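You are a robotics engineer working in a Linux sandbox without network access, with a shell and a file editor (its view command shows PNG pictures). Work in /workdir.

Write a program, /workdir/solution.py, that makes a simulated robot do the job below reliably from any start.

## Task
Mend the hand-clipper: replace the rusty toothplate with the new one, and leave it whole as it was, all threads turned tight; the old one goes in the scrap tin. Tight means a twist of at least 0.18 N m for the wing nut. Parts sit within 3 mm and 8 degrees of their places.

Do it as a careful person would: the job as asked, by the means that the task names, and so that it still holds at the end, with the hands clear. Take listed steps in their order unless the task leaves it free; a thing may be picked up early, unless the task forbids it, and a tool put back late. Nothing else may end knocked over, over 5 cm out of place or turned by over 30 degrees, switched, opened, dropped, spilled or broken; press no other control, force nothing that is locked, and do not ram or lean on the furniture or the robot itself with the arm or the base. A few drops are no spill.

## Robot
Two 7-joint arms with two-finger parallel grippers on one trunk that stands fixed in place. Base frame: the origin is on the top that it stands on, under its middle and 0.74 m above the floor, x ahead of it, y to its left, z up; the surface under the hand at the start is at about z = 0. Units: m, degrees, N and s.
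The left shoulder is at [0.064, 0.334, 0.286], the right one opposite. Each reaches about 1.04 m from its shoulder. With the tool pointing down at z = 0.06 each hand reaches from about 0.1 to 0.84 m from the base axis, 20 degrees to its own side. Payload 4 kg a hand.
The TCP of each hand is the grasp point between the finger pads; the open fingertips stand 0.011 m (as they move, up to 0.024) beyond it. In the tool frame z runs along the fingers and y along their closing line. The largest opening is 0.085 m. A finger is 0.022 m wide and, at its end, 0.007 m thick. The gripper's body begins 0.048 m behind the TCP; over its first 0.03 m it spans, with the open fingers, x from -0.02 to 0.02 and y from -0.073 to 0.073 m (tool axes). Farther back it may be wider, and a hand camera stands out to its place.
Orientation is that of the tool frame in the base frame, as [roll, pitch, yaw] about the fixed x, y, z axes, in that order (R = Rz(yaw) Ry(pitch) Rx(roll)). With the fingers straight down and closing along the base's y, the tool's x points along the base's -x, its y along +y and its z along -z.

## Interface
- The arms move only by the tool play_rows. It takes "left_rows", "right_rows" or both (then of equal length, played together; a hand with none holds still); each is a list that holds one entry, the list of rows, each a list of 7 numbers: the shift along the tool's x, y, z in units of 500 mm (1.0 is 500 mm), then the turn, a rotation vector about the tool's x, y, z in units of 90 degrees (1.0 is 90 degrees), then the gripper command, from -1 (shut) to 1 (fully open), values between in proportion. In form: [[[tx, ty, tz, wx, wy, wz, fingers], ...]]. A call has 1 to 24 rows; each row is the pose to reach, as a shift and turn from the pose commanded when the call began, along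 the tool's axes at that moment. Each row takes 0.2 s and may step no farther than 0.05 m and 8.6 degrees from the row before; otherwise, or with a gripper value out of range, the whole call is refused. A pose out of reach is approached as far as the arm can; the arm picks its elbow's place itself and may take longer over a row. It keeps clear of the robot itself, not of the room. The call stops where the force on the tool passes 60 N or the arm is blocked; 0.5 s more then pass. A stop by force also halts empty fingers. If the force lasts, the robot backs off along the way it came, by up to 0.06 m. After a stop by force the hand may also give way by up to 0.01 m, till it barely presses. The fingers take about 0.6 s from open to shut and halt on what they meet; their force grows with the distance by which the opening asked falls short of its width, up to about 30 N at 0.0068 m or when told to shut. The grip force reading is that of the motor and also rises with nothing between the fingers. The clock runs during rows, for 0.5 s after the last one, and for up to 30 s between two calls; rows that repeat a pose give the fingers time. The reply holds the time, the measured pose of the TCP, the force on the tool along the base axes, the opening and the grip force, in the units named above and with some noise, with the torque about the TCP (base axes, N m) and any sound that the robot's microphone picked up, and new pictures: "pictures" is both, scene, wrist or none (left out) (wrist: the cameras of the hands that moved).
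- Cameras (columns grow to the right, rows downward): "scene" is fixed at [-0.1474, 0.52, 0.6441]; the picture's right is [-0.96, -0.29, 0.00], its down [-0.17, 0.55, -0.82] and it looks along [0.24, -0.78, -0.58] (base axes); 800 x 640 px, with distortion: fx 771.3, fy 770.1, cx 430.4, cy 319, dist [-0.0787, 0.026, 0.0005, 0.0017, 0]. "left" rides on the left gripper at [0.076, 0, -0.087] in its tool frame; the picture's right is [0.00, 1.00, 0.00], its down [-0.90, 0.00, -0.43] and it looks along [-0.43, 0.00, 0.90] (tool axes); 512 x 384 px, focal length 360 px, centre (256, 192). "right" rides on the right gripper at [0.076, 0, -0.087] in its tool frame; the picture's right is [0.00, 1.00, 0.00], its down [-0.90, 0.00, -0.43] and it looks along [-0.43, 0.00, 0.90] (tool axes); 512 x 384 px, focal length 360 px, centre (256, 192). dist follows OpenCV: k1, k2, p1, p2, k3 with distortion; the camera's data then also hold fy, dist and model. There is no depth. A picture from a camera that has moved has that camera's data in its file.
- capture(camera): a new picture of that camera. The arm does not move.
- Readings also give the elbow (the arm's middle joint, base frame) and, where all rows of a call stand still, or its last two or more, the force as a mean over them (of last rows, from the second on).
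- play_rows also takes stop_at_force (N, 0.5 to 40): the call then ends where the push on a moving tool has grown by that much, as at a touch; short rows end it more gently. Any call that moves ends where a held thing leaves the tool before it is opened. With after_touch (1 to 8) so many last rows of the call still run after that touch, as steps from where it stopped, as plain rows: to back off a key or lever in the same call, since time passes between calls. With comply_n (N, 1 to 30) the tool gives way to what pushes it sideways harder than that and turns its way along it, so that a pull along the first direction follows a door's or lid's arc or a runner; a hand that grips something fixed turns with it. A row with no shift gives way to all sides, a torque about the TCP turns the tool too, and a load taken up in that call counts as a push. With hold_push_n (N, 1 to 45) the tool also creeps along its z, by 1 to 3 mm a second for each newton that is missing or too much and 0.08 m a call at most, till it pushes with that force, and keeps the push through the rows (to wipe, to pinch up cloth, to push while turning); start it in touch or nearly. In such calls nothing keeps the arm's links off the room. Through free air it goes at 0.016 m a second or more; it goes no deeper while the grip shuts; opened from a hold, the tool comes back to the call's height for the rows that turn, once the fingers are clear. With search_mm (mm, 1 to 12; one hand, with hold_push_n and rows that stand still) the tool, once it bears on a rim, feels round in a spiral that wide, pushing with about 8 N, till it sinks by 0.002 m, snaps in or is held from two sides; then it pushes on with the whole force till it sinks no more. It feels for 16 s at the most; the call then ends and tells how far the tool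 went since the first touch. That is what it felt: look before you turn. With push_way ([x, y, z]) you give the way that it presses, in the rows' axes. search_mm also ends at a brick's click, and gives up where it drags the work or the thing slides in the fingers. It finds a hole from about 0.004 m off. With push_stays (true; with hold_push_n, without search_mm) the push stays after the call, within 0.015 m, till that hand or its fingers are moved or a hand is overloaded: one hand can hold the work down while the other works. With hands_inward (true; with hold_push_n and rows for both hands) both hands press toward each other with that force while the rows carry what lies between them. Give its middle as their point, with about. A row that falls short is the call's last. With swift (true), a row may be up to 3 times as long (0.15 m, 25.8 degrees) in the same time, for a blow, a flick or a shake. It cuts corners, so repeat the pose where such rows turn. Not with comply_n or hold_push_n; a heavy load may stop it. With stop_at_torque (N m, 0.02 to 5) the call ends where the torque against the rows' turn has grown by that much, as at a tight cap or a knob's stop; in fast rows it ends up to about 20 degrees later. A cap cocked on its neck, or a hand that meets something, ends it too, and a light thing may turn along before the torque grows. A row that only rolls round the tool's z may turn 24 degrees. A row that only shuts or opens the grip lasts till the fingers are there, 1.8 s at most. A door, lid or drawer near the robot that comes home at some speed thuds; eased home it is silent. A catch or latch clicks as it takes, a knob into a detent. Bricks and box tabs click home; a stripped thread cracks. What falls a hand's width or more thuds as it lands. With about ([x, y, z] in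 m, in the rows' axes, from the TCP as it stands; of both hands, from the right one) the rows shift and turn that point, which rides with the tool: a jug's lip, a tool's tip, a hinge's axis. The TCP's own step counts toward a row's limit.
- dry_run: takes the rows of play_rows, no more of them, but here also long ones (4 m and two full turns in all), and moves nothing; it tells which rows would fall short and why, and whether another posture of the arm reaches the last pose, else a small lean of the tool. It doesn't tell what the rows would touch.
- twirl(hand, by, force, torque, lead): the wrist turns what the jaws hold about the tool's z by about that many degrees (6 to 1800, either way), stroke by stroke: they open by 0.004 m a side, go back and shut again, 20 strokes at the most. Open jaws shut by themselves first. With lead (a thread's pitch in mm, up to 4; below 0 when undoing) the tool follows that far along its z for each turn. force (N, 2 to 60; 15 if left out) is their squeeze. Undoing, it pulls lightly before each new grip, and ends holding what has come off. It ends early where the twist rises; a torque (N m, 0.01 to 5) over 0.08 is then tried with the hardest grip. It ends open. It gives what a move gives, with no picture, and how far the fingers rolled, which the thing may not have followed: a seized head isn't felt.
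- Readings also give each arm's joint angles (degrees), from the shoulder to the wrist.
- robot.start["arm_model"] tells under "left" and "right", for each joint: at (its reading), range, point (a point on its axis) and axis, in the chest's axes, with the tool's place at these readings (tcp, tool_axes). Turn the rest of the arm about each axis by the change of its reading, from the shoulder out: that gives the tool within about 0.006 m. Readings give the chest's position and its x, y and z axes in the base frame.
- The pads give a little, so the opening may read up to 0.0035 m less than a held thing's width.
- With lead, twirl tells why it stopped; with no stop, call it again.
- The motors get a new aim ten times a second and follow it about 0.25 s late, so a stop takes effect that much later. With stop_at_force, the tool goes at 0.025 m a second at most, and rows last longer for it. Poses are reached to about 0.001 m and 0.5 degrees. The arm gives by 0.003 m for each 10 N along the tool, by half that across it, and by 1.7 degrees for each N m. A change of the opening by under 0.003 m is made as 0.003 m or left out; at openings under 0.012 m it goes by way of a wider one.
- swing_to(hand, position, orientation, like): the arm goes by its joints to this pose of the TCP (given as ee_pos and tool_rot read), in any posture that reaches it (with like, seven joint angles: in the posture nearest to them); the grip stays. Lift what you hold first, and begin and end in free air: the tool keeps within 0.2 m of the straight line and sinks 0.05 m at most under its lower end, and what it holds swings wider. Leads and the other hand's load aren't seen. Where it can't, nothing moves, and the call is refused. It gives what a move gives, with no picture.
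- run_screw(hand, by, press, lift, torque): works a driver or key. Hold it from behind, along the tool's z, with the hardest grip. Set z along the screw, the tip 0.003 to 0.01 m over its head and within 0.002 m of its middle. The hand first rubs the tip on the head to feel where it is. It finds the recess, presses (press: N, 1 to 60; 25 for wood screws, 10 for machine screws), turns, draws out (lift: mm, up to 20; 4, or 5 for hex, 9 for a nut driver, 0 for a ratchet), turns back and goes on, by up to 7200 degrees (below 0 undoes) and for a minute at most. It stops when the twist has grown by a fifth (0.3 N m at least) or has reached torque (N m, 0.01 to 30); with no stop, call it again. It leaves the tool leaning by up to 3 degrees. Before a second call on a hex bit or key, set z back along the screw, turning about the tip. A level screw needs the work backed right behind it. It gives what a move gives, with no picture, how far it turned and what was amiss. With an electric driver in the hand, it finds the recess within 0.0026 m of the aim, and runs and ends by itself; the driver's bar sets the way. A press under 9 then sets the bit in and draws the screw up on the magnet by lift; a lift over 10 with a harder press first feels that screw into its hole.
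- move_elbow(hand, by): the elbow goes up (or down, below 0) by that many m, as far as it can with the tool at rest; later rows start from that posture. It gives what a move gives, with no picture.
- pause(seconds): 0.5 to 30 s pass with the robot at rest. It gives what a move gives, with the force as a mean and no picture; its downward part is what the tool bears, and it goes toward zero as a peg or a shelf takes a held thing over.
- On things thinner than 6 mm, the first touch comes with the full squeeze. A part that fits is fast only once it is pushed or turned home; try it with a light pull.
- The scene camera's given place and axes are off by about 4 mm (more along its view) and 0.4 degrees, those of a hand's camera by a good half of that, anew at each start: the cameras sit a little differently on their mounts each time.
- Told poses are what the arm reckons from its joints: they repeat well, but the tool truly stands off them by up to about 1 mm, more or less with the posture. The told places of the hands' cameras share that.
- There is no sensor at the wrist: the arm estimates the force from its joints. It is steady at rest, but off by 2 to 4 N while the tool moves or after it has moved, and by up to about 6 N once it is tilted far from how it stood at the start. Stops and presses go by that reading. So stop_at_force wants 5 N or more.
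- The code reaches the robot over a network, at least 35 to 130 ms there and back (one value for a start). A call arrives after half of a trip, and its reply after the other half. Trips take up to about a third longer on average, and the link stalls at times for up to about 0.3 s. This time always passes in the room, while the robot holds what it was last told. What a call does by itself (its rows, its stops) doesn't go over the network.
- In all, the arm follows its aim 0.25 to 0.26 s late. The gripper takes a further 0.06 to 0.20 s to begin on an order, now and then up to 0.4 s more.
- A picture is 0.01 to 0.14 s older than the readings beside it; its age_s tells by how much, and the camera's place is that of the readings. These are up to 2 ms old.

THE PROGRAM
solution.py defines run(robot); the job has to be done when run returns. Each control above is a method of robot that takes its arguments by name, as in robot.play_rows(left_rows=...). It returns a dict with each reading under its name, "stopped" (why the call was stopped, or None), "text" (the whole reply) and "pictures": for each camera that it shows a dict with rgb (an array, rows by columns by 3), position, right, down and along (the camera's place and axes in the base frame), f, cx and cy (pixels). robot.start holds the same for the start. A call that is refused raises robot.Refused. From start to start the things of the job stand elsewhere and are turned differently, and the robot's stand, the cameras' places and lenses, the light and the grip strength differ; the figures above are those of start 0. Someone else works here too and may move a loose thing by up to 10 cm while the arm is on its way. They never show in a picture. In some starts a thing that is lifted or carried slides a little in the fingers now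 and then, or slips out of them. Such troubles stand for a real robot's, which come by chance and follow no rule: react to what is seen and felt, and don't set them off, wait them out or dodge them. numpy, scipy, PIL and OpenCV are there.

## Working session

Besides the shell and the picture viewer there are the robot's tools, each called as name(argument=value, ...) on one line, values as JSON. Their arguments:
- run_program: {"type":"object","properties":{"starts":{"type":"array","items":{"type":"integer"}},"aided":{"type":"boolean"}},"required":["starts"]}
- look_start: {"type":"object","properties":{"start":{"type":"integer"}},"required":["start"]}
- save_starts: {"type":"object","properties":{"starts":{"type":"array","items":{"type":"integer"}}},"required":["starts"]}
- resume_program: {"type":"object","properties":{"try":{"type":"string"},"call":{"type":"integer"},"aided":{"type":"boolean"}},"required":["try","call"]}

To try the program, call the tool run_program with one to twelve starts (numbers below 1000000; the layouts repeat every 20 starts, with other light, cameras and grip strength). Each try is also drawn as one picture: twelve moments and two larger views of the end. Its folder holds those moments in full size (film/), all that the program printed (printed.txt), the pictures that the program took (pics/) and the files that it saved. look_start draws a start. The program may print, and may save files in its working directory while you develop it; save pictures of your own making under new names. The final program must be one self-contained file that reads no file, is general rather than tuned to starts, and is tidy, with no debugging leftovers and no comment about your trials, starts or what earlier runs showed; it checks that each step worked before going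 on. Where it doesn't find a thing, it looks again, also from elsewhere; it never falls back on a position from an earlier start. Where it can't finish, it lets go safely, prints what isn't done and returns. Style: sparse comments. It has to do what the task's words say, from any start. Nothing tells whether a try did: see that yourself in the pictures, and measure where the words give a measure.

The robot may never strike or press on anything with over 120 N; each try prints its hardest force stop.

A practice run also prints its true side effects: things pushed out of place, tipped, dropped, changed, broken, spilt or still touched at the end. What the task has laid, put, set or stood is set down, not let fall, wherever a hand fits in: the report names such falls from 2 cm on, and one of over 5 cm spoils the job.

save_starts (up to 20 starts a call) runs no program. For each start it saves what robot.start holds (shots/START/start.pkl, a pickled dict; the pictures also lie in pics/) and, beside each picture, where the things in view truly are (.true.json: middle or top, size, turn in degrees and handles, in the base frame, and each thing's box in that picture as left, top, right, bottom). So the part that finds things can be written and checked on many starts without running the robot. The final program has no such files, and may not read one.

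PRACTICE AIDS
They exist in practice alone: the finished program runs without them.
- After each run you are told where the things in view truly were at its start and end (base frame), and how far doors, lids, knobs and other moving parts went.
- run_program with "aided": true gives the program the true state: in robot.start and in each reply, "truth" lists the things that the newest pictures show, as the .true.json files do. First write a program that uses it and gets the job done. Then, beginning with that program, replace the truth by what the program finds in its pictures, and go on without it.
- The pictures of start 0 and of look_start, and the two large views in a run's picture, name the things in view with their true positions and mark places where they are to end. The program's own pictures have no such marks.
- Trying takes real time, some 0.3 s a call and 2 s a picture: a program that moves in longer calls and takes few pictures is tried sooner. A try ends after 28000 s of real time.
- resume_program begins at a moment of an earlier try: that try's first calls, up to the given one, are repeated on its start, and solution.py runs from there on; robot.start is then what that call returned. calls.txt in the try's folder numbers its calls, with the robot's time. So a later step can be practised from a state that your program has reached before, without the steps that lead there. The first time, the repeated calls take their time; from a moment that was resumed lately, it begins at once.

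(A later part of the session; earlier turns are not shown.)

```bash
cd /workdir; cat src/e_bench.py src/f1_parts.py src/f2_move.py
```

```text
POLE = np.array([(0, 0, 110), (-54, 0, 310), (-215, 0, 900)], float)
ROBOT = [cylinder(0, 0, 52, 0, 90), box(-110, 77, -32, 32, 90, 112), *(np.vstack([circle(*a, 22), circle(*b, 22)]) for a, b in zip(POLE, POLE[1:])),
         cylinder(60, 330, 58, 0, 900), cylinder(60, -330, 62, 0, 900)]
BODY = Shape([cylinder(0, 0, 46, z - 30, z, 16) for z in range(-68, -310, -40)] + [box(40, 97, -49, 49, -117, -70)], step=8).points


def hand_points(opening):
    return np.vstack([hand_shape(opening).points, BODY])


def strain(T):
    """Zero where the left arm holds this pose with ease; more near its limits, near the trunk or with a straight wrist."""
    room, roll, elbow, wrist = posture(T)
    forearm = elbow + np.linspace(0, 1, 12)[:, None] * (wrist - elbow)
    gap = norm(np.cross(forearm - POLE[0], unit(POLE[2] - POLE[0])), axis=1).min()
    bend = np.cross(unit(wrist - elbow), T[:3, 2]) @ unit(np.cross(UP, wrist - SHOULDERS['left']))
    return max(25 - room, 0) + max(abs(roll) - 165, 0) + max(100 - gap, 0) + 60 * max(0.3 - bend, 0) * (T[2, 2] > -0.94)


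def uplifted(T, z):
    """T raised toward the height z, as far as the left arm reaches."""
    least = min(posture(T)[0], 0)
    while T[2, 3] < z - 0.1 and posture(raised(T, 5))[0] > least:
        T = raised(T, min(z - T[2, 3], 5))
    return T


class Bench:
    """A map of the table: how high whatever stands on it may reach."""
    CELL, CORNER, SIZE, TALL = 3.0, np.array([-160.0, -560.0]), (300, 380), 300.0

    def __init__(self, pictures):
        tints = np.vstack([p.tint[::4, ::4].reshape(-1, 3) for p in pictures])
        self.wood = np.median(tints[tints[:, 0] > np.percentile(tints[:, 0], [10, 85]).mean()], 0)
        self.free, self.known = np.zeros((int(self.TALL) // 10, *self.SIZE), bool), np.zeros(self.SIZE, bool)
        self.centres = np.dstack([*np.indices(self.SIZE) * self.CELL + self.CORNER[:, None, None], np.zeros(self.SIZE)])
        for picture in pictures:
            self.carve(picture)
        self.explain(ROBOT[:4], np.eye(4))

    def wooden(self, picture):
        warm, purple, light = np.moveaxis(picture.tint - self.wood, 2, 0)
        return (warm > -0.2) & (warm < 0.3) & (np.abs(purple) < 0.11) & (light > -0.9)

    def red(self, picture):
        warm, purple, _ = np.moveaxis(picture.tint - self.wood, 2, 0)
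        return (warm > 0.1) & (purple > 0.4)

    def rusty(self, picture):
        warm, purple, _ = np.moveaxis(picture.tint - self.wood, 2, 0)
        return (warm > 0.2) & (purple > 0.08) & (warm - purple > -0.05)

    def blueness(self, picture):
        return cv2.morphologyEx(np.clip(self.wood[0] - picture.tint[..., 0], 0, 1).astype(np.float32), cv2.MORPH_CLOSE, np.ones((5, 5), np.uint8))

    def blue(self, picture):
        return self.blueness(picture) > 0.8

    def carve(self, picture, low=()):
        """Wherever the camera sees the bare top, the way there is free; so is the air over low solids that stand clear of all else."""
        bare = cv2.morphologyEx(self.wooden(picture).astype(np.uint8), cv2.MORPH_OPEN, np.ones((5, 5), np.uint8))
        _, labels, stats, _ = cv2.connectedComponentsWithStats(bare)
        hand, wide_hand = (picture.cover(hand_solids(picture.width), picture.tool, grow) for grow in (2, 8))
        top = (bare > 0) & (stats[:, cv2.CC_STAT_AREA] > 0.06 * bare.size)[labels] & ~hand
        near, labels = picture.cover(low, np.eye(4), 8), cv2.connectedComponents((~top & ~wide_hand).astype(np.uint8))[1]
        alone = (np.bincount(labels.ravel(), near.ravel()) > 0.9 * np.bincount(labels.ravel()))[labels] & near & ~wide_hand
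        masks = [cv2.copyMakeBorder(cv2.medianBlur(m.astype(np.uint8), 5)[1:-1, 1:-1], 1, 1, 1, 1, cv2.BORDER_CONSTANT) for m in (top, top | alone)]
        for z in range(0, int(min(self.TALL, picture.eye[2] - 60)), 10):
            self.free[z // 10] |= picture.sample(masks[z >= 90], picture.project(self.centres + UP * z)) > 0
        self.level()

    def level(self):
        """Builds up from the table what may be solid: a thing may lean, but nothing floats."""
        layer = foot = ~(self.free[0] | self.known)
        self.heights = np.zeros(self.SIZE, np.float32)
        for k, free in enumerate(self.free):
            layer = (self.widen(layer.astype(np.uint8), 6) > 0) & foot & ~free
            self.heights[layer] = 10 * (k + 1)

    def cells(self, points):
        return np.clip(((points[..., :2] - self.CORNER) / self.CELL).round().astype(int), 0, np.array(self.SIZE) - 1)

    def at(self, relief, points):
        i = self.cells(points)
        return relief[i[..., 0], i[..., 1]]

    def tops(self, solids):
        tops = np.zeros(self.SIZE, np.float32)
        for solid in sorted(solids, key=lambda s: s[:, 2].max()):
            cv2.fillConvexPoly(tops, cv2.convexHull(self.cells(solid)[:, ::-1].astype(np.int32)), float(solid[:, 2].max()))
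        return tops

    def widen(self, relief, margin):
        return cv2.dilate(relief, cv2.getStructuringElement(cv2.MORPH_ELLIPSE, (2 * round(margin / self.CELL) + 1,) * 2))

    def explain(self, solids, T):
        """A thing of known shape stands here, and is kept track of by itself from now on."""
        self.known |= self.widen(self.tops([apply(T, s) for s in solids]), 12) > 0
        self.level()

    def relief(self, things, margin):
        return self.widen(np.maximum(self.heights, self.tops(ROBOT + [apply(T, s) for shape, T in things for s in shape.solids])), margin)

    def clearance(self, relief, points):
        return (points[..., 2] - self.at(relief, points)).min()

    def odd(self, picture, z, grow=0):
        """Pixels that show something low other than the bare top."""
        mask = cv2.dilate((~self.wooden(picture)).astype(np.uint8), np.ones((2 * grow + 1,) * 2, np.uint8)) > 0
        low = self.at(cv2.dilate(cv2.erode(self.heights, np.ones((5, 5), np.uint8)), np.ones((9, 9), np.uint8)), picture.spots(z)) < z + 110
        return mask & low & ~picture.cover(hand_solids(picture.width), picture.tool, 3)


class Pinch:
    """A way to take a part: where the fingertips go, at which yaws, the part's width there and the opening for it."""

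    def __init__(self, tip, yaws, width, opening):
        self.tip, self.yaws, self.width, self.opening = np.array(tip, float), yaws, width, opening

    def grip(self, yaw, tilt=0):
        return tool_pose(self.tip + UP * 10 * abs(np.sin(np.radians(tilt))), yaw, tilt) @ flat(0, 0, -finger_reach(self.width))


class Part:
    """entry: how far over its seat its hole meets the stud or pins. pinches: for when it stands upright, the usual one first.
    others: for when it has fallen (on a long part, from its middle to its tail). turns, rolls: turns about z and x that leave it the same.
    play: by how much it may sit turned. bias: how far forward it is best seated."""

    def __init__(self, name, shape, entry, pinches, others, turns=(0,), rolls=(0,), play=6, bias=0.0):
        self.name, self.shape, self.entry, self.turns, self.rolls, self.play, self.bias = name, shape, entry, turns, rolls, play, bias
        self.pinches, self.others = [Pinch(*p) for p in pinches], [Pinch(*p) for p in others]
        self.usual = self.pinches[0]
        self.pinch, self.held, self.carrier, self.offset = self.usual, shape, None, None
        self.fitted = self.faulty = self.lost = self.astray = self.slid = False
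        self.failures = self.searches = 0
        self.long, self.withdrawal = shape.radius > 60, flat(0, 0, -1.2 * shape.radius)

    @property
    def place(self):
        return self.offset if self.carrier is None else self.carrier.place @ self.offset

    @property
    def middle(self):
        return apply(self.place, self.shape.middle)

    def set(self, place, carrier=None):
        self.carrier, self.offset = carrier, place if carrier is None else inv(carrier.place) @ place

    def grips(self):
        """Ways to take it as it lies: how awkward each is, its pinch, and the tool's pose on the part."""
        if self.fitted:
            yield from ((0, self.usual, self.usual.grip(yaw)) for yaw in self.usual.yaws)
            return
        for pinch in self.pinches:
            for yaw, tilt in itertools.product(pinch.yaws, (0, -12, 12, -22, 22, -32, 32, -42)):
                yield abs(tilt) + 20 * (bool(tilt) or pinch is not self.usual), pinch, pinch.grip(yaw, tilt)
        for k, pinch in enumerate(self.others):
            if self.long:
                tip, way = apply(self.place, pinch.tip), bearing(self.place[:3, :3] @ turn(UP * pinch.yaws[0])[:, 0])
                for yaw, tilt in itertools.product((way, way + 180), range(-36, 37, 12)):
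                    yield 70 + 30 * k + abs(tilt), pinch, inv(self.place) @ tool_pose(tip, yaw, tilt) @ flat(0, 0, 3 - finger_reach(pinch.width))
                continue
            for yaw, tilt, side, depth in itertools.product(pinch.yaws, range(-180, 180, 12), (-8, -4, 0, 4, 8), (2, 4, 7)):
                yield 90 - 6 * min(depth, 11 - abs(side)), pinch, tool_pose(pinch.tip, yaw, tilt) @ flat(side, 0, depth - finger_reach(pinch.width))

    def attitudes(self):
        """The ways it may lean, the likeliest first."""
        tilts = (15, 180, 30, 163) if self.long else (25, 180, 110, 55, 85, 145)
        leans = [(tilt, way) for tilt in tilts for way in range(0, 360 // len(self.turns), 45) if tilt < 180 or not way]
        return [np.eye(4)] + [pose(R=turn(turn(UP * way) @ (tilt, 0, 0))) for tilt, way in leans]

    def righted(self, grip, pinch):
        """The most upright pose in which it can be laid down with this grip, by a hand at yaw 0. A long part is laid level."""
        hand = apply(grip, hand_points(pinch.opening))
        poses = [lying(self.shape, tool_pose((0, 0, 0), 0, tilt) @ inv(grip)) for tilt in range(-55, 45, 5)]
        T = min(poses, key=lambda T: (abs(90 - angle(T[:3, 1], UP)) if self.long else tilt_of(T)) + 30 * max(-1.5 - apply(T, hand)[:, 2].min(), 0))
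        return T if tilt_of(T) > 10 else lying(self.shape, flat(0, 0, 0, yaw_of(T)))

    def overturned(self):
        """Whether it is a long part, held by its middle, that would not come to lie upright."""
        return self.long and self.pinch is self.others[0] and tilt_of(self.righted(inv(self.offset), self.pinch)) > 50

    def turned(self, yaw, roll=0):
        return about(self.shape.middle, turn(UP * yaw) @ turn([roll, 0, 0]))

    def sits(self, seat, high=2.0):
        off = inv(seat) @ self.place
        gap, yaw = apply(off, self.shape.middle) - self.shape.middle, min(abs(wrap(yaw_of(off) - t)) for t in self.turns)
        return norm(gap[:2]) < 2.7 and abs(gap[2]) < high and tilt_of(off) < 7 and yaw < self.play


def lying(shape, T, z=0.0):
    return raised(T, z - apply(T, shape.corners)[:, 2].min())


def centred(shape, T, spot):
    return flat(*(spot - apply(T, shape.middle))[:2]) @ T


def toothplate(name):
    return Part(name, PLATE, 6, [((0, 18.4, 40.5), (270, 90), 11.6, 24), ((0, 18.4, 40.5), (0, 180), 10.1, 22)],
                [((0, 20, 36.4), (90, 270), 42.2, 56), ((0, 21.3, 36.4), (0, 180), 24.4, 38)], bias=1.0)


LOOSE = 19  # a loose thing may have been moved anywhere
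HOME = tool_pose((350, 50, 430), 60), (44, 20, 0, 60, 0, 100, posture(tool_pose((350, 50, 430), 60))[1])
SURVEY = [(380, 0, 400, 0, -15), (400, 230, 400, 30, -15), (350, 200, 400, 180, 0), (330, 20, 400, 180, -5),
          (450, -110, 370, 180, -12), (365, -180, 370, 180, -12), (300, -130, 400, 180, -10), (240, -120, 400, 90, -22)]


class Mover:
    """Knows the things on the bench, and steers the left hand between them."""

    def __init__(self, robot):
        self.arm, self.idle = Arm(robot, 'left'), Arm(robot, 'right')
        every = range(0, 360, 30)
        self.nut = Part('wing nut', NUT, 8, [((0, 0, 72.5), (0, 180), 14, 45)],
                        [((0, 0, 84.5), (90, 270), 32, 46), ((0, 0, 74.5), (0, 180), 14, 28)], (0, 180), play=180)
        self.washer = Part('washer', WASHER, 16, [((0, 0, 63.4), every, 20, 34)], [((0, 0, 65.9), every, 20, 30)], every, (0, 180), play=180)
        self.cover = Part('head cover', COVER, 30, [((0, 0, 50), (90, 270), 42.8, 57)],
                          [((0, 0, 53), (90, 270), 42.8, 57), ((0, -1.5, 58), (0, 180), 56.9, 72)], bias=0.5)
        self.spring = Part('spring', SPRING, 7, [((0, -20.5, 52.3), (90, 270), 24, 33)],
                           [((0, -20.5, 50.5), (0, 180), 12, 24), ((0, -20.5, 50.5), (90, 270), 24, 33)], (0, 180), range(0, 360, 5), play=10)
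        self.lever = Part('finger lever', LEVER, 36.5, [((17.2, -48, 42.9), (287.3,), 9.3, 20)],
                          [((x, y, 46.9), (yaw,), 9.3, 18) for x, y, yaw in ((17.2, -48, 287.3), (30.6, -92, 281), (32.5, -116, 267))])
        self.handle = Part('thumb handle', HANDLE, 43, [((-14.5, -47, 36.5), (252.7,), 9.3, 20)],
                           [((x, y, 40.4), (yaw,), 9.3, 18) for x, y, yaw in ((-14.5, -47, 252.7), (-28.3, -92, 259), (-30.5, -116, 272))],
                           bias=-0.7)
        self.old, self.new = toothplate('rusty toothplate'), toothplate('new toothplate')
        self.parts = [self.nut, self.washer, self.cover, self.lever, self.spring, self.handle, self.old, self.new]
        self.bench = self.block = self.tin = self.rest = None
        self.tours = 0

    def cargo(self):
        return [p for p in self.parts if p.carrier is self.arm or p.carrier and p.carrier.carrier is self.arm]

    def things(self, *skip):
        things = [(BLOCK, self.block), (TIN, self.tin)] + [(p.shape, p.place) for p in self.parts if p not in skip and not p.lost]
        return [(shape, T) for shape, T in things if T is not None]

    def body(self, opening):
        """Points of the hand and of what it holds, in the tool's frame."""
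        return np.vstack([hand_points(opening)] + [apply(inv(self.arm.tool) @ p.place, p.shape.points) for p in self.cargo()])

    def go(self, T, opening=None, **options):
        if self.arm.move(T, opening, **options):
            raise Trouble('the arm did not get where it was sent')

    def limber(self):
        """Brings the elbow up, and the whole arm back to its usual posture if need be."""
        arm = self.arm
        arm.raise_elbow()
        if arm.askew():
            for z in (200, 300, 400):
                if arm.move(raised(arm.aim, max(z - arm.aim[2, 3], 0))) and abs(arm.joints[6]) > 170:
                    arm.move(headed(arm.aim, heading(arm.aim) + 60 * np.sign(arm.joints[6])), stop_at_force=10)
                arm.raise_elbow()
            if arm.askew() and arm.aim[2, 3] > 150:
                arm.swing(*HOME)

    def routes(self, T):
        """Ways to T as a first pose and legs with their turns: straight, or ever higher, turning on the way or at one point of it."""
        start, spin = self.arm.aim, self.arm.spin(T)
        yield start, [(T, spin)]
        for z in np.arange(max(start[2, 3], T[2, 3]), 430, 14):
            A, B = uplifted(start, z), uplifted(T, z)
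            yield A, [(B, spin)]
            for via in (A, B, tool_pose((320, 0, z), 0), tool_pose(B[:3, 3], 0)):
                yield A, [(headed(via, heading(A)), 0), (headed(via, heading(B)), spin), (B, 0)]

    def travel(self, T, opening=None):
        arm = self.arm
        relief, body = np.maximum(self.bench.relief(self.things(*self.cargo()), 12), LOOSE), self.body(opening or arm.width)
        for first, legs in self.routes(T):
            spans = [(A, B, spin) for A, (B, spin) in zip([first] + [B for B, _ in legs], legs)]
            if all(self.bench.clearance(relief, apply(P, body)) > 8 for span in spans for P in between(*span, np.linspace(0, 1, 30))):
                break
        else:
            raise Trouble('there is no free way')
        if self.cargo():
            return self.carry([first] + [P for span in spans for P in strides(*span, 25)], T, relief, body)
        if first[2, 3] > arm.aim[2, 3] + 1:
            self.go(first)
        if opening and opening < arm.opening:
            arm.grip(opening)
        for B, spin in legs + [(T, 0)]:
            if not np.allclose(B, arm.aim, atol=0.01):
                self.go(B, opening, spin=spin)

    def carry(self, route, T, relief, body):
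        """Follows a free route as low as the things under it allow, since the load may slip."""
        ends = self.arm.aim[2, 3], T[2, 3]
        needs = np.array([ends[0], *(max(P[2, 3] + 14 - self.bench.clearance(relief, apply(P, body)), min(ends)) for P in route), ends[1]])
        ramps = 30 * np.maximum(np.abs(np.arange(len(needs)) - np.arange(1, len(route) + 1)[:, None]) - 1, 0)
        route = [raised(P, min(z - P[2, 3], 0)) for P, z in zip(route, (needs - ramps).max(1))]
        if self.arm.play(strides(self.arm.aim, route[0], 0, 40) + route[1:] + strides(route[-1], T, 0, 40)):
            raise Trouble('the arm did not get where it was sent')

    def hardship(self, T, relief, body, gap=0.5):
        return strain(T) + 20 * np.clip(gap - self.bench.clearance(relief, apply(T, body)), 0, 50)

    def hover(self, T, least, openings=(None,)):
        """Go to the lowest roomy place over T."""
        relief = self.bench.relief(self.things(*self.cargo()), 12)
        for height in range(least, 300, 15):
            for opening in openings:
                if self.bench.clearance(relief, apply(raised(T, height), self.body(opening or self.arm.width))) > 8:
                    return self.travel(raised(T, height), opening)
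        raise Trouble('there is no room for the hand')

    def view(self, target, distance, yaw=None, taken=()):
        """A picture of the target, from the handiest side or from about that yaw, and unlike those already taken."""
        relief, body = self.bench.relief(self.things(*self.cargo()), 18), self.body(85)
        yaw = heading(self.arm.aim) if yaw is None else yaw
        options = [(abs(wrap(y - yaw)) / 4 + abs(slant - GAZE) + far / 2, view_pose(target, y, distance + far, slant))
                   for y in range(0, 360, 15) for slant in (GAZE, 12, 0, 38, 50) for far in (0, 50, 120)]
        options = [(cost + sum(3 * max(22 - angle(apply(T, LENS) - target, p.eye - target), 0) for p in taken), T) for cost, T in options]
        T = min(options, key=lambda o: o[0] + 3 * self.hardship(o[1], relief, body, 12))[1]
        self.travel(T, None if self.cargo() else 85)
        return self.arm.picture()

    def tour(self):
        arm, pictures, shift = self.arm, [], (0, 30, -30)[self.tours % 3]
        self.tours += 1
        if self.bench:
            self.travel(tool_pose((380, 0, 400), heading(arm.aim)))
        for x, y, z, yaw, tilt in SURVEY:
            T = tool_pose((x + shift, y - shift, z), yaw, tilt)
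            arm.move(T, None if self.cargo() else 85, spin=arm.spin(T))
            arm.raise_elbow()
            pictures.append(arm.picture())
        return pictures
```

```bash
cd /workdir; cat src/f3_find.py
```

```text
LEVEL, FREE = (3, 3, 0, 0, 0, 5), (3, 3, 3, 6, 6, 6)


class Finder(Mover):
    """Finds the things in the hand camera's pictures."""
    surveyed = False

    def screens(self, part):
        """The other things that may hide some of this one."""
        return [(s, T) for s, T in self.things(part) if norm(apply(T, s.middle) - part.middle) < s.radius + part.shape.radius + 40]

    def showing(self, part, picture):
        """The spring's outline shows best by its colour."""
        return picture.painted(self.bench.blueness(picture)) if part is self.spring else picture

    def miss(self, part, why):
        part.lost = True
        raise Trouble(f'the {part.name} {why}')

    def find_tin(self, pictures):
        fits = []
        for picture in pictures:
            mask = ndimage.binary_fill_holes(self.bench.red(picture) | self.bench.rusty(picture))
            mask = cv2.erode(mask.astype(np.uint8), np.ones((21, 21), np.uint8)) > 0
            fits += [fit(TIN, T, [picture], (8, 8, 0, 0, 0, 8), others=[(p.shape, p.place) for p in self.cargo()]) + (score,)
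                     for score, T in sweep(TIN, np.eye(4), picture, mask, 2, 180)]
        T, score, _ = max(fits, key=lambda f: f[1] + f[2], default=(None, 0, 0))
        if score > 0.3:
            self.tin = T
            self.bench.explain(TIN.solids, T)
        return score > 0.3

    def find_clipper(self, pictures):
        for picture in pictures:
            mask = cv2.morphologyEx(self.bench.odd(picture, 31, 12).astype(np.uint8), cv2.MORPH_CLOSE, np.ones((61, 61), np.uint8))
            for _, T in sweep(CLIPPER, np.eye(4), picture, ndimage.binary_fill_holes(mask), 3):
                T, score = fit(CLIPPER, T, [picture], (8, 8, 0, 0, 0, 8))
                if score > 0.5:
                    self.block = T
                    self.bench.explain(BLOCK.solids, T)
                    return True
        return False

    def survey(self):
        arm, idle = self.arm, self.idle
        idle.move(raised(idle.aim, max(340 - idle.aim[2, 3], 0)))
        now = bearing(idle.aim[:3, 3] - SHOULDERS['right'])
        for way in (now, -80):
            idle.move(tool_pose(SHOULDERS['right'] + turn(UP * way) @ (300, 0, 114), heading(idle.aim) + way - now))
        idle.raise_elbow()
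        self.rest = idle.aim, idle.joints
        arm.move(uplifted(arm.aim, 340))
        pictures = self.tour()
        self.bench = Bench(pictures)
        if not (self.find_clipper(pictures[::-1]) and self.find_tin(pictures)):
            raise Trouble('the clipper or the tin is not to be seen')
        for part in self.parts[:-1]:
            part.set(self.block)
        close = [self.view(apply(self.block, (0, -15, 40)), 215, yaw_of(self.block) + yaw) for yaw in (90, 0, 180, 255)]
        arm.mount, self.block = calibrate(BLOCK, self.block, close + pictures, (COVER, HANDLE, LEVER, PLATE, WASHER, NUT))
        for part in self.parts[:-1]:
            part.set(self.block)
            part.fitted = True
        self.spring.set(self.block, self.lever)
        self.find_tin(pictures)
        self.chart(close + pictures, self.new)
        self.new.lost = not self.search(self.new, pictures)
        self.surveyed = True

    def chart(self, pictures, sought):
        for picture in pictures:
            self.bench.carve(picture, [apply(T, solid) for shape, T in self.things(sought, *self.cargo()) for solid in shape.solids])

    def strange(self, part, picture):
        """Pixels of low things other than the known ones."""
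        if part is self.spring:
            return self.bench.blue(picture) & self.bench.odd(picture, 8)
        mask = self.bench.odd(picture, 8, 2) & (self.bench.at(self.bench.widen(self.bench.heights, 15), picture.spots(8)) < 130)
        for shape, T in self.things(*self.kin(part)):
            mask &= ~picture.cover(shape.solids, T, 0)
        return mask

    def kin(self, part):
        return [part] + [p for p in self.parts if p.carrier is part]

    def search(self, part, pictures):
        """Looks all over these pictures for a part that stands on the table."""
        shape = part.shape
        fits = [fit(shape, T, [p], LEVEL) for p in pictures for _, T in sweep(shape, lying(shape, np.eye(4)), p, self.strange(part, p), 5)]
        fits = sorted([f for f in fits if f[1] > 0.45], key=lambda f: -f[1])[:8]
        fits = [fit(shape, T, pictures, LEVEL, others=self.things(part)) for T, _ in fits]
        T, score = max(fits, key=lambda f: f[1], default=(None, 0))
        if score > 0.3:
            part.set(T)
            self.bench.explain(shape.solids, T)
        return score > 0.3

    def spot(self, part, picture):
        """Looks for a part round its last known place."""
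        guesses, slack, picture = [part.place], LEVEL, self.showing(part, picture)
        if not (part.fitted or part.astray):
            mask = picture.cover([part.shape.middle + box(-7, 7, -7, 7, -1, 1)], part.place, 0)
            guesses += [T for _, T in sweep(part.shape, part.place, picture, mask, 6, 360 // len(part.turns))]
        elif part.fitted and part is self.nut:
            guesses, slack = [self.block @ flat(0, 0, z, yaw) for z in (0, 2.5, 5, 7.5) for yaw in range(0, 180, 15)], (0.1, 0.1, 2, 0, 0, 8)
        T, score = max((fit(part.shape, T, [picture], slack, others=self.screens(part)) for T in guesses), key=lambda f: f[1])
        seen = self.hued(part, T, picture) if part is self.spring else score > (0.25 if part.astray else 0.4)
        if seen:
            part.set(T, part.carrier)
        return seen

    def blobs(self, part, pictures, last):
        """Where these pictures show something that is not on the map, the nearest to the last place first."""
        found = []
        for picture in pictures:
            mask = self.strange(part, picture) & ~picture.cover(ROBOT, np.eye(4), 0)
            mask = cv2.erode(mask.astype(np.uint8), np.ones((3, 3) if part is self.spring else (9, 9), np.uint8))
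            _, _, stats, middles = cv2.connectedComponentsWithStats(mask)
            for area, pixel in zip(stats[1:, cv2.CC_STAT_AREA], middles[1:]):
                spot = picture.ground(pixel, 8)
                if 50 < area * picture.scale(spot) ** 2 < 5000 and norm(spot - picture.eye) < 700 and all(norm(spot - s) > 30 for s in found):
                    found.append(spot)
        return sorted((s for s in found if part.place is None or not self.bench.at(self.bench.heights, s)), key=lambda s: norm(s - last))

    def leads(self, part):
        """Places worth a close look, and how far round each to look."""
        last, reach = self.block[:3, 3] if part.place is None else part.middle, 15 + part.shape.radius
        last = np.array([*last[:2], min(last[2], 20)])
        for spot in self.blobs(part, [self.view(last, 360)], last)[:1]:
            yield spot, reach
        yield last, 130
        for spot in self.blobs(part, self.tour(), last)[:5]:
            yield spot, reach
        yield apply(self.block, (0, -45, 30)), 130
        yield self.tin[:3, 3], 80

    def hued(self, part, T, picture):
        """Whether the picture shows the part's colour there."""
        mask, area = picture.cover(part.shape.solids, T, 0), picture.scale(apply(T, part.shape.middle)) ** 2
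        if part is self.spring:
            return self.bench.blue(picture)[mask].sum() > 0.45 * mask.sum()
        return part.shape is not PLATE or (self.bench.rusty(picture)[mask].sum() * area > 130) == (part is self.old)

    def plausible(self, part, T, picture):
        inner = apply(T, part.shape.inner)
        buried = inner[:, 2] < -1
        for shape, S in self.things(*self.kin(part)):
            buried |= shape.depth(apply(inv(S), inner)) > 0.5
        return buried.mean() < 0.12 and self.hued(part, T, picture)

    def discern(self, part, target, reach, pictures):
        """The pose near the target, however the part leans and whatever it lies on, that best fits these pictures, and its score."""
        shape, others, shown = part.shape, self.things(*self.kin(part)), [self.showing(part, p) for p in pictures]
        under = self.bench.tops([apply(T, s) for other, T in others for s in other.solids])
        odd = self.bench.blue(pictures[0]) if part is self.spring else self.bench.odd(pictures[0], 8, 6)
        if part is self.old:
            odd &= ndimage.binary_dilation(self.bench.rusty(pictures[0]), iterations=5)
        masks = {}
        for z in (0, 32, 58):
            spots = pictures[0].spots(z + 6)
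            borne = self.bench.at(under, spots) < 25 if z == 0 else self.bench.at(self.bench.widen(under, 9), spots) > z - 12
            masks[z] = odd & borne & (norm((spots - target)[..., :2], axis=2) < reach)
        best = None, 0.0
        for attitude in part.attitudes():
            guesses = [T for z, mask in masks.items() for _, T in sweep(shape, lying(shape, attitude, z), shown[0], mask, 4, stride=3)]
            for T in guesses:
                T, score = fit(shape, T, shown[:1], FREE)
                if score > 0.3:
                    T, score = fit(shape, triangulate(shape, T, shown), shown, FREE, others=others)
                    if score > best[1] and self.plausible(part, T, pictures[0]):
                        best = T, score
            if best[1] > 0.55:
                break
        if best[0] is None:
            return best
        twins = [fit(shape, best[0] @ about(shape.middle, turn(180 * axis)), shown, FREE, others=others) for axis in np.eye(3)]
        return max([best] + [f for f in twins if self.plausible(part, f[0], pictures[0])], key=lambda f: f[1])

    def recover(self, part):
        """Finds a part that has been moved or has fallen, and how it lies."""
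        for target, reach in self.leads(part):
            yaw, way, pictures = heading(self.arm.aim), np.sign(self.arm.joints[6]) or 1, []
            for swing in (0, 65, 130):
                pictures.append(self.view(target, 225, yaw + way * swing, pictures))
            self.chart(pictures, part)
            T, score = self.discern(part, target, reach, pictures)
            if score > (0.33 if part is self.spring else 0.4):
                break
        else:
            part.searches += 1
            raise Trouble(f'the {part.name} is not to be seen')
        shape, part.searches = part.shape, 0
        T = min((T @ part.turned(0, roll) for roll in part.rolls), key=tilt_of)
        low = apply(T, shape.corners)[:, 2].min()
        standing = tilt_of(T) < (25 if part is self.spring else 8) and low < 2.5
        if standing:
            T = centred(shape, lying(shape, flat(0, 0, 0, yaw_of(T))), apply(T, shape.middle))
            T = fit(shape, T, [self.showing(part, p) for p in pictures], LEVEL, others=self.things(*self.kin(part)))[0]
        part.set(lying(shape, T) if low < 1.5 else T)
        self.bench.explain(shape.solids, part.place)
        part.fitted = part.sits(self.lever.place if part is self.spring else self.block, 10 if part is self.nut else 2)
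        part.lost, part.faulty, part.astray = False, False, not (standing or part.fitted)
        if part is self.spring and part.fitted:
            part.set(self.lever.place, self.lever)
        if part is self.lever and not self.sprung(pictures):
            self.spring.lost = True

    def sprung(self, pictures):
        """Whether the spring, if it is thought to ride in the lever, is seen there."""
        spring = self.spring
        if spring.carrier is not self.lever:
            return True
        spring.fitted = any(self.spot(spring, picture) for picture in pictures) and spring.sits(self.lever.place)
        spring.set(self.lever.place, self.lever if spring.fitted else None)
        return spring.fitted
```

```bash
cd /workdir; cat src/g_job.py
```

```text
PITCH, TWIST = 1.0, 0.55
SHIFTS = ((0, 0), (0, -1.1), (-1.1, 0), (0, 1.1), (1.1, 0), (1.3, -1.3), (-1.3, -1.3), (-1.3, 1.3), (1.3, 1.3))


def rolled(T, by, lead, pace):
    shares = np.linspace(0, 1, int(np.ceil(abs(by) / pace)) + 1)[1:]
    return between(T, raised(T, lead * by / 360), by, shares)


class Job(Handler):
    tight = scrapped = inspected = False

    def window(self):
        """The lower end of the half turn of the wrist that is freest over the stud."""
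        relief, body = self.bench.relief([], 12), hand_points(self.nut.usual.opening)
        grips = {yaw: self.block @ self.nut.usual.grip(yaw) for yaw in range(-90, 300, 15)}
        rolls = {yaw: posture(grips[90])[1] + 90 - yaw for yaw in grips}
        costs = {yaw: self.hardship(T, relief, body, 8) + max(abs(rolls[yaw]) - 120, 0) / 4 + 1e5 * (abs(rolls[yaw]) > 160) for yaw, T in grips.items()}
        return yaw_of(self.block) + min(range(-90, 120, 15), key=lambda low: sum(costs[low + a] for a in range(0, 181, 15)) + abs(low) / 50)

    def roll(self, by, lead=0.0, pace=15, **options):
        return self.arm.play(rolled(self.arm.aim, by, lead, pace), **options)

    def comes_off(self):
        """A light pull on the nut."""
        arm, T = self.arm, self.arm.aim
        z = max(arm.tool[2, 3], T[2, 3])
        arm.move(raised(T, z + 4 - T[2, 3]), hold=1)
        free = arm.tool[2, 3] > z + 2.3
        if not free:
            arm.move(T)
        return free

    def regrip(self, by):
        back = [self.arm.aim] + rolled(self.arm.aim, by, 0, 22.5)
        if self.arm.play(back + back[-1:] * 2, [self.nut.usual.opening] * (len(back) + 1) + [0]):
            raise Trouble('the fingers do not get round the wing nut')
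        self.shut(self.nut)

    def grasp_nut(self, low):
        """Takes the nut on the stud with the wrist in the half turn from low."""
        nut = self.nut
        nut.pinch = nut.usual
        self.reach_for(nut, lambda _: self.block @ nut.usual.grip(low + 90 - yaw_of(self.block)))
        grip = nut.usual.grip(next(yaw for yaw in nut.usual.yaws if (yaw_of(nut.place) + yaw - low + 10) % 360 < 180))
        self.approach(nut, nut.place @ grip)
        self.shut(nut)
        return grip

    def unscrew(self):
        nut, arm, low = self.nut, self.arm, self.window()
        grip = self.grasp_nut(low)
        self.tight = False
        for _ in range(26):
            self.roll(90 - wrap(heading(arm.aim) - low - 90), PITCH)
            if arm.aim[2, 3] > grip[2, 3] + 3 and self.comes_off():
                nut.set(arm.tool @ inv(grip), arm)
                nut.held, nut.fitted, nut.faulty = imprint(NUT, nut.place, arm.picture(), ()), False, False
                return self.go(raised(arm.aim, 10))
            self.regrip(-180)
        raise Trouble('the wing nut does not come off')

    def start_nut(self):
        nut, arm, low = self.nut, self.arm, self.window()
        for _ in self.entries(nut, [low + 180 - heading(self.holding(nut, self.block))]):
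            arm.move(raised(arm.aim, -1.5))
            self.roll(-180, PITCH, 12)
            if not self.comes_off():
                self.let_go(nut)
                nut.fitted = True
                return
            self.go(raised(arm.aim, 3))
            self.roll(180)
        raise Trouble('the wing nut does not catch the thread')

    def tighten(self):
        """Half turns till the wrist feels the twist rise, then small steps, with the twist measured at rest."""
        nut, arm, low = self.nut, self.arm, self.window()
        lowest = self.grasp_nut(low)[2, 3] - 0.5
        slack, steps = arm.twist(), 0
        for _ in range(70):
            room = 90 + wrap(heading(arm.aim) - low - 90)
            if room < 12:
                self.regrip(180)
            elif not steps:
                steps = 12 * bool(self.roll(-room, PITCH * (arm.aim[2, 3] > lowest), stop_at_torque=0.45))
            else:
                self.roll(-12)
                steps, twist = steps - 1, arm.twist()
                slack = min(slack, twist - 0.1) if steps == 11 else slack
                if twist - slack > TWIST or arm.width > nut.usual.width + 2.5 and twist - slack > TWIST / 2:
                    self.tight = True
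                    self.roll(1.5)
                    return self.let_go(nut)
        raise Trouble('the wing nut does not get tight')

    def look_at_tin(self):
        for distance in (260, 420):
            picture = self.view(self.tin[:3, 3], distance)
            if self.find_tin([picture]):
                return picture
        self.find_tin(self.tour())
        raise Trouble('the tin is not where it was')

    def scrap(self):
        part = self.old
        for _ in range(3):
            before = self.tin
            self.hover(self.holding(part, self.in_tin(part)), 90)
            if not self.find_tin([self.arm.picture()]):
                self.look_at_tin()
            if norm(self.tin[:3, 3] - before[:3, 3]) < 10:
                break
        self.set_down(part, self.in_tin(part))
        self.go(raised(self.arm.aim, 30))
        self.check_tin()

    def check_tin(self):
        picture = self.look_at_tin()
        rust = self.bench.rusty(picture) & picture.cover(TIN.solids[:1], raised(self.tin, 4), 0)
        self.scrapped = rust.sum() * picture.scale(self.tin[:3, 3]) ** 2 > 220
        if not self.scrapped:
            self.miss(self.old, 'is not in the tin')
        self.old.set(centred(PLATE, self.old.place, picture.ground(np.median(np.argwhere(rust), 0)[::-1], 8)))

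    def in_tin(self, part):
        relief, body = self.bench.relief(self.things(*self.cargo()), 6), hand_points(part.pinch.opening)
        options = []
        for swing in range(-180, 180, 20):
            for tilt in (0, -12, 12, -22, 22, -32, 32):
                T = centred(part.shape, lying(part.shape, tool_pose((0, 0, 0), heading(self.arm.aim) + swing, tilt) @ part.offset, 4), self.tin[:3, 3])
                options.append((2 * self.hardship(self.holding(part, T), relief, body, -3) + min(tilt_of(T), 40) + abs(tilt) / 9 + abs(swing) / 30, T))
        return min(options, key=lambda o: o[0])[1]

    def sight(self, part):
        picture = self.arm.picture()
        others = self.things()[2:]
        self.block = fit(BLOCK, self.block, [picture], (1, 1, 0, 0, 0, 0.3), self.block, others, (3, 2, 1.5, 1, 0.8))[0]
        self.regard(part, picture)

    def entries(self, part, turns):
        """Lowers the hole of the held part onto the stud or the pins, each time a little elsewhere; gives its turn on the block."""
        arm = self.arm
        relief, body = self.bench.relief([], 12), hand_points(part.pinch.width)

        def tool(dz, yaw, shift=(0, 0)):
            return self.holding(part, self.block @ flat(*shift, part.entry + dz) @ part.turned(yaw))
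        yaw = min(turns, key=lambda t: self.hardship(tool(-part.entry, t), relief, body, 8) + abs(arm.spin(tool(0, t))) / 40)
        self.travel(tool(14, yaw))
        self.sight(part)
        for shift in SHIFTS:
            self.go(tool(3, yaw, shift), hold=1)
            self.sight(part)
            self.go(tool(3, yaw, shift))
            if arm.settle(tool(3, yaw, shift), apply(part.offset, (0, 0, STUD_TOP - part.entry)), 0.25):
                arm.move(tool(-14 if part is self.nut else -min(part.entry, 7), yaw, shift), pace=1.5, stop_at_force=11 if part in (self.cover, self.washer) else 5)
                if part is self.nut or arm.tool[2, 3] < tool(-3.5, yaw)[2, 3]:
                    yield yaw
            self.go(raised(arm.aim, 5))

    def press(self, T, shift):
        """Shifts the held part, and lowers it till it is borne. Returns how far over T the tool then stands."""
        arm, goal = self.arm, pose(self.block[:3, :3] @ (*shift, 0)) @ T
        if any(shift):
            arm.move(raised(goal, arm.tool[2, 3] - goal[2, 3]), hold=1)
        arm.move(raised(goal, -2), pace=1.5, stop_at_force=5)
        return arm.tool[2, 3] - T[2, 3]

    def put_on(self, part):
        arm = self.arm
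        yaw = next(self.entries(part, part.turns), None)
        if yaw is None:
            raise Trouble(f'the {part.name} does not go on')
        seat = self.block @ part.turned(yaw)
        T = raised(arm.aim, self.holding(part, seat)[2, 3] - arm.aim[2, 3])
        if arm.aim[2, 3] > T[2, 3] + 4:
            arm.move(raised(T, 3), pace=4, stop_at_force=8)
        for shift in SHIFTS[:5]:
            if (high := self.press(T, shift)) < 0.9:
                break
        if part.bias or any(shift):
            high = self.press(T, (0, part.bias))
        if high > (2 if part.slid or part.failures > 1 else 1.1):
            part.failures += 1
            if part.failures > 1 and part is not self.new:
                self.stack()[-1 if part.failures == 2 else 0].faulty = True
            raise Trouble(f'the {part.name} does not go home')
        self.let_go(part)
        part.set(seat)
        part.fitted = True
        arm.move(raised(arm.aim, 20), 85)
        picture = arm.picture()
        if not self.spot(part, picture):
            self.miss(part, 'is not seen in its place')
        part.faulty = not part.sits(self.block)
        if part is self.spring and not part.faulty:
            part.set(self.lever.place, self.lever)
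        if part is self.lever and not part.faulty and not self.sprung([picture]):
            self.miss(self.spring, 'is not in its place')

    def find(self, part):
        """A rusty plate that has fallen into the tin is set down anew once, and else left there."""
        self.recover(part)
        if part is self.nut:
            self.tight = False
        if part is self.old and (np.abs(apply(inv(self.tin), part.middle)) < (50, 38, 22)).all():
            part.failures += 1
            self.scrapped, part.astray = part.failures > 1, part.failures < 2

    def inspect(self):
        if self.old.failures < 2:
            self.check_tin()
        if not any(self.spot(self.nut, self.view(self.nut.middle, 215, yaw_of(self.block) + yaw)) for yaw in (90, 270)):
            self.miss(self.nut, 'is not seen in its place')
        self.nut.faulty = self.nut.place[2, 3] > 3
        self.inspected = not self.nut.faulty

    def order(self):
        return [p for p in (self.new, self.handle, self.lever, self.spring, self.cover, self.washer, self.nut) if p.carrier is not self.lever]

    def stack(self):
        return [p for p in [self.old] + self.order() if p.fitted]

    def next_step(self):
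        """What is to be done now, as its name, a method and the method's arguments."""
        if not self.surveyed:
            return 'find the things', self.survey
        for part in self.parts:
            if part.carrier is self.idle:
                return f'take back the {part.name}', self.take_back, part
        order, stack = self.order(), self.stack()
        held = next((p for p in self.parts if p.carrier is self.arm), None)
        lost = min((p for p in self.parts if p.lost), key=lambda p: p.searches, default=None)
        stray = max((p for p in self.parts if p.astray and not p.lost), key=lambda p: p.middle[2], default=None)
        if lost and not (lost.searches and (held or stray)):
            return f'find the {lost.name}', self.find, lost
        sound = stack == order[:len(stack)] and not any(p.faulty for p in stack)
        wanted = stray or (None if not sound else self.old if not self.scrapped else order[len(stack)] if stack != order else None)
        if held is self.old:
            return 'put the rusty toothplate in the tin', self.scrap
        if held and held is wanted and self.straight:
            return (f'put on the {held.name}', self.start_nut) if held is self.nut else (f'put on the {held.name}', self.put_on, held)
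        if held:
            return (f'turn over the {held.name}', self.turn_over, held) if held.overturned() else (f'lay the {held.name} aside', self.park, held)
        if wanted:
            return f'pick up the {wanted.name}', self.pick, wanted
        if not sound:
            return ('unscrew the wing nut', self.unscrew) if stack[-1] is self.nut else (f'take off the {stack[-1].name}', self.pick, stack[-1])
        if not self.tight:
            return 'tighten the wing nut', self.tighten
        if not self.inspected:
            return 'look the work over', self.inspect
        return None

    def mend(self, trouble):
        """Gets the hand into free air again."""
        self.straight = False
        for part in self.parts:
            if part.astray or part.carrier in (self.arm, self.idle) and isinstance(trouble, Slipped):
                part.set(part.place)
                part.lost, part.fitted = True, False
        if not any(part.carrier is self.idle for part in self.parts):
            self.retire()
        if not self.cargo():
            self.arm.grip(max(self.arm.opening, min(self.arm.width + 12, 85)))
        self.arm.move(raised(self.arm.aim, np.clip(135 - self.arm.aim[2, 3], 0, 60)), pace=5, stop_at_force=20)

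    def attempt(self, name, step, *arguments):
        try:
            self.limber()
            step(*arguments)
            return True
        except (Trouble, self.arm.robot.Refused) as trouble:
            print(f'{name}: {trouble}')
            self.mend(trouble)
            return False

    def work(self):
        failed = []
        for _ in range(150):
            step = self.next_step()
            if not step or failed.count(step[0]) >= 6 or len(failed) >= 25:
                break
            if not self.attempt(*step):
                failed.append(step[0])
        for part in self.parts:
            if part.carrier is self.arm:
                self.attempt(f'lay the {part.name} aside', self.park, part)
            if (hand := part.carrier) in (self.arm, self.idle):
                hand.move(raised(hand.aim, -hand.aim[2, 3]), pace=4, stop_at_force=6)
                hand.grip(part.pinch.opening)
        self.arm.move(raised(self.arm.aim, max(200 - self.arm.aim[2, 3], 0)))
        print(f'Not done: {step[0]}, and what follows it.' if step else 'The clipper is mended.')


def run(robot):
    Job(robot).work()
```

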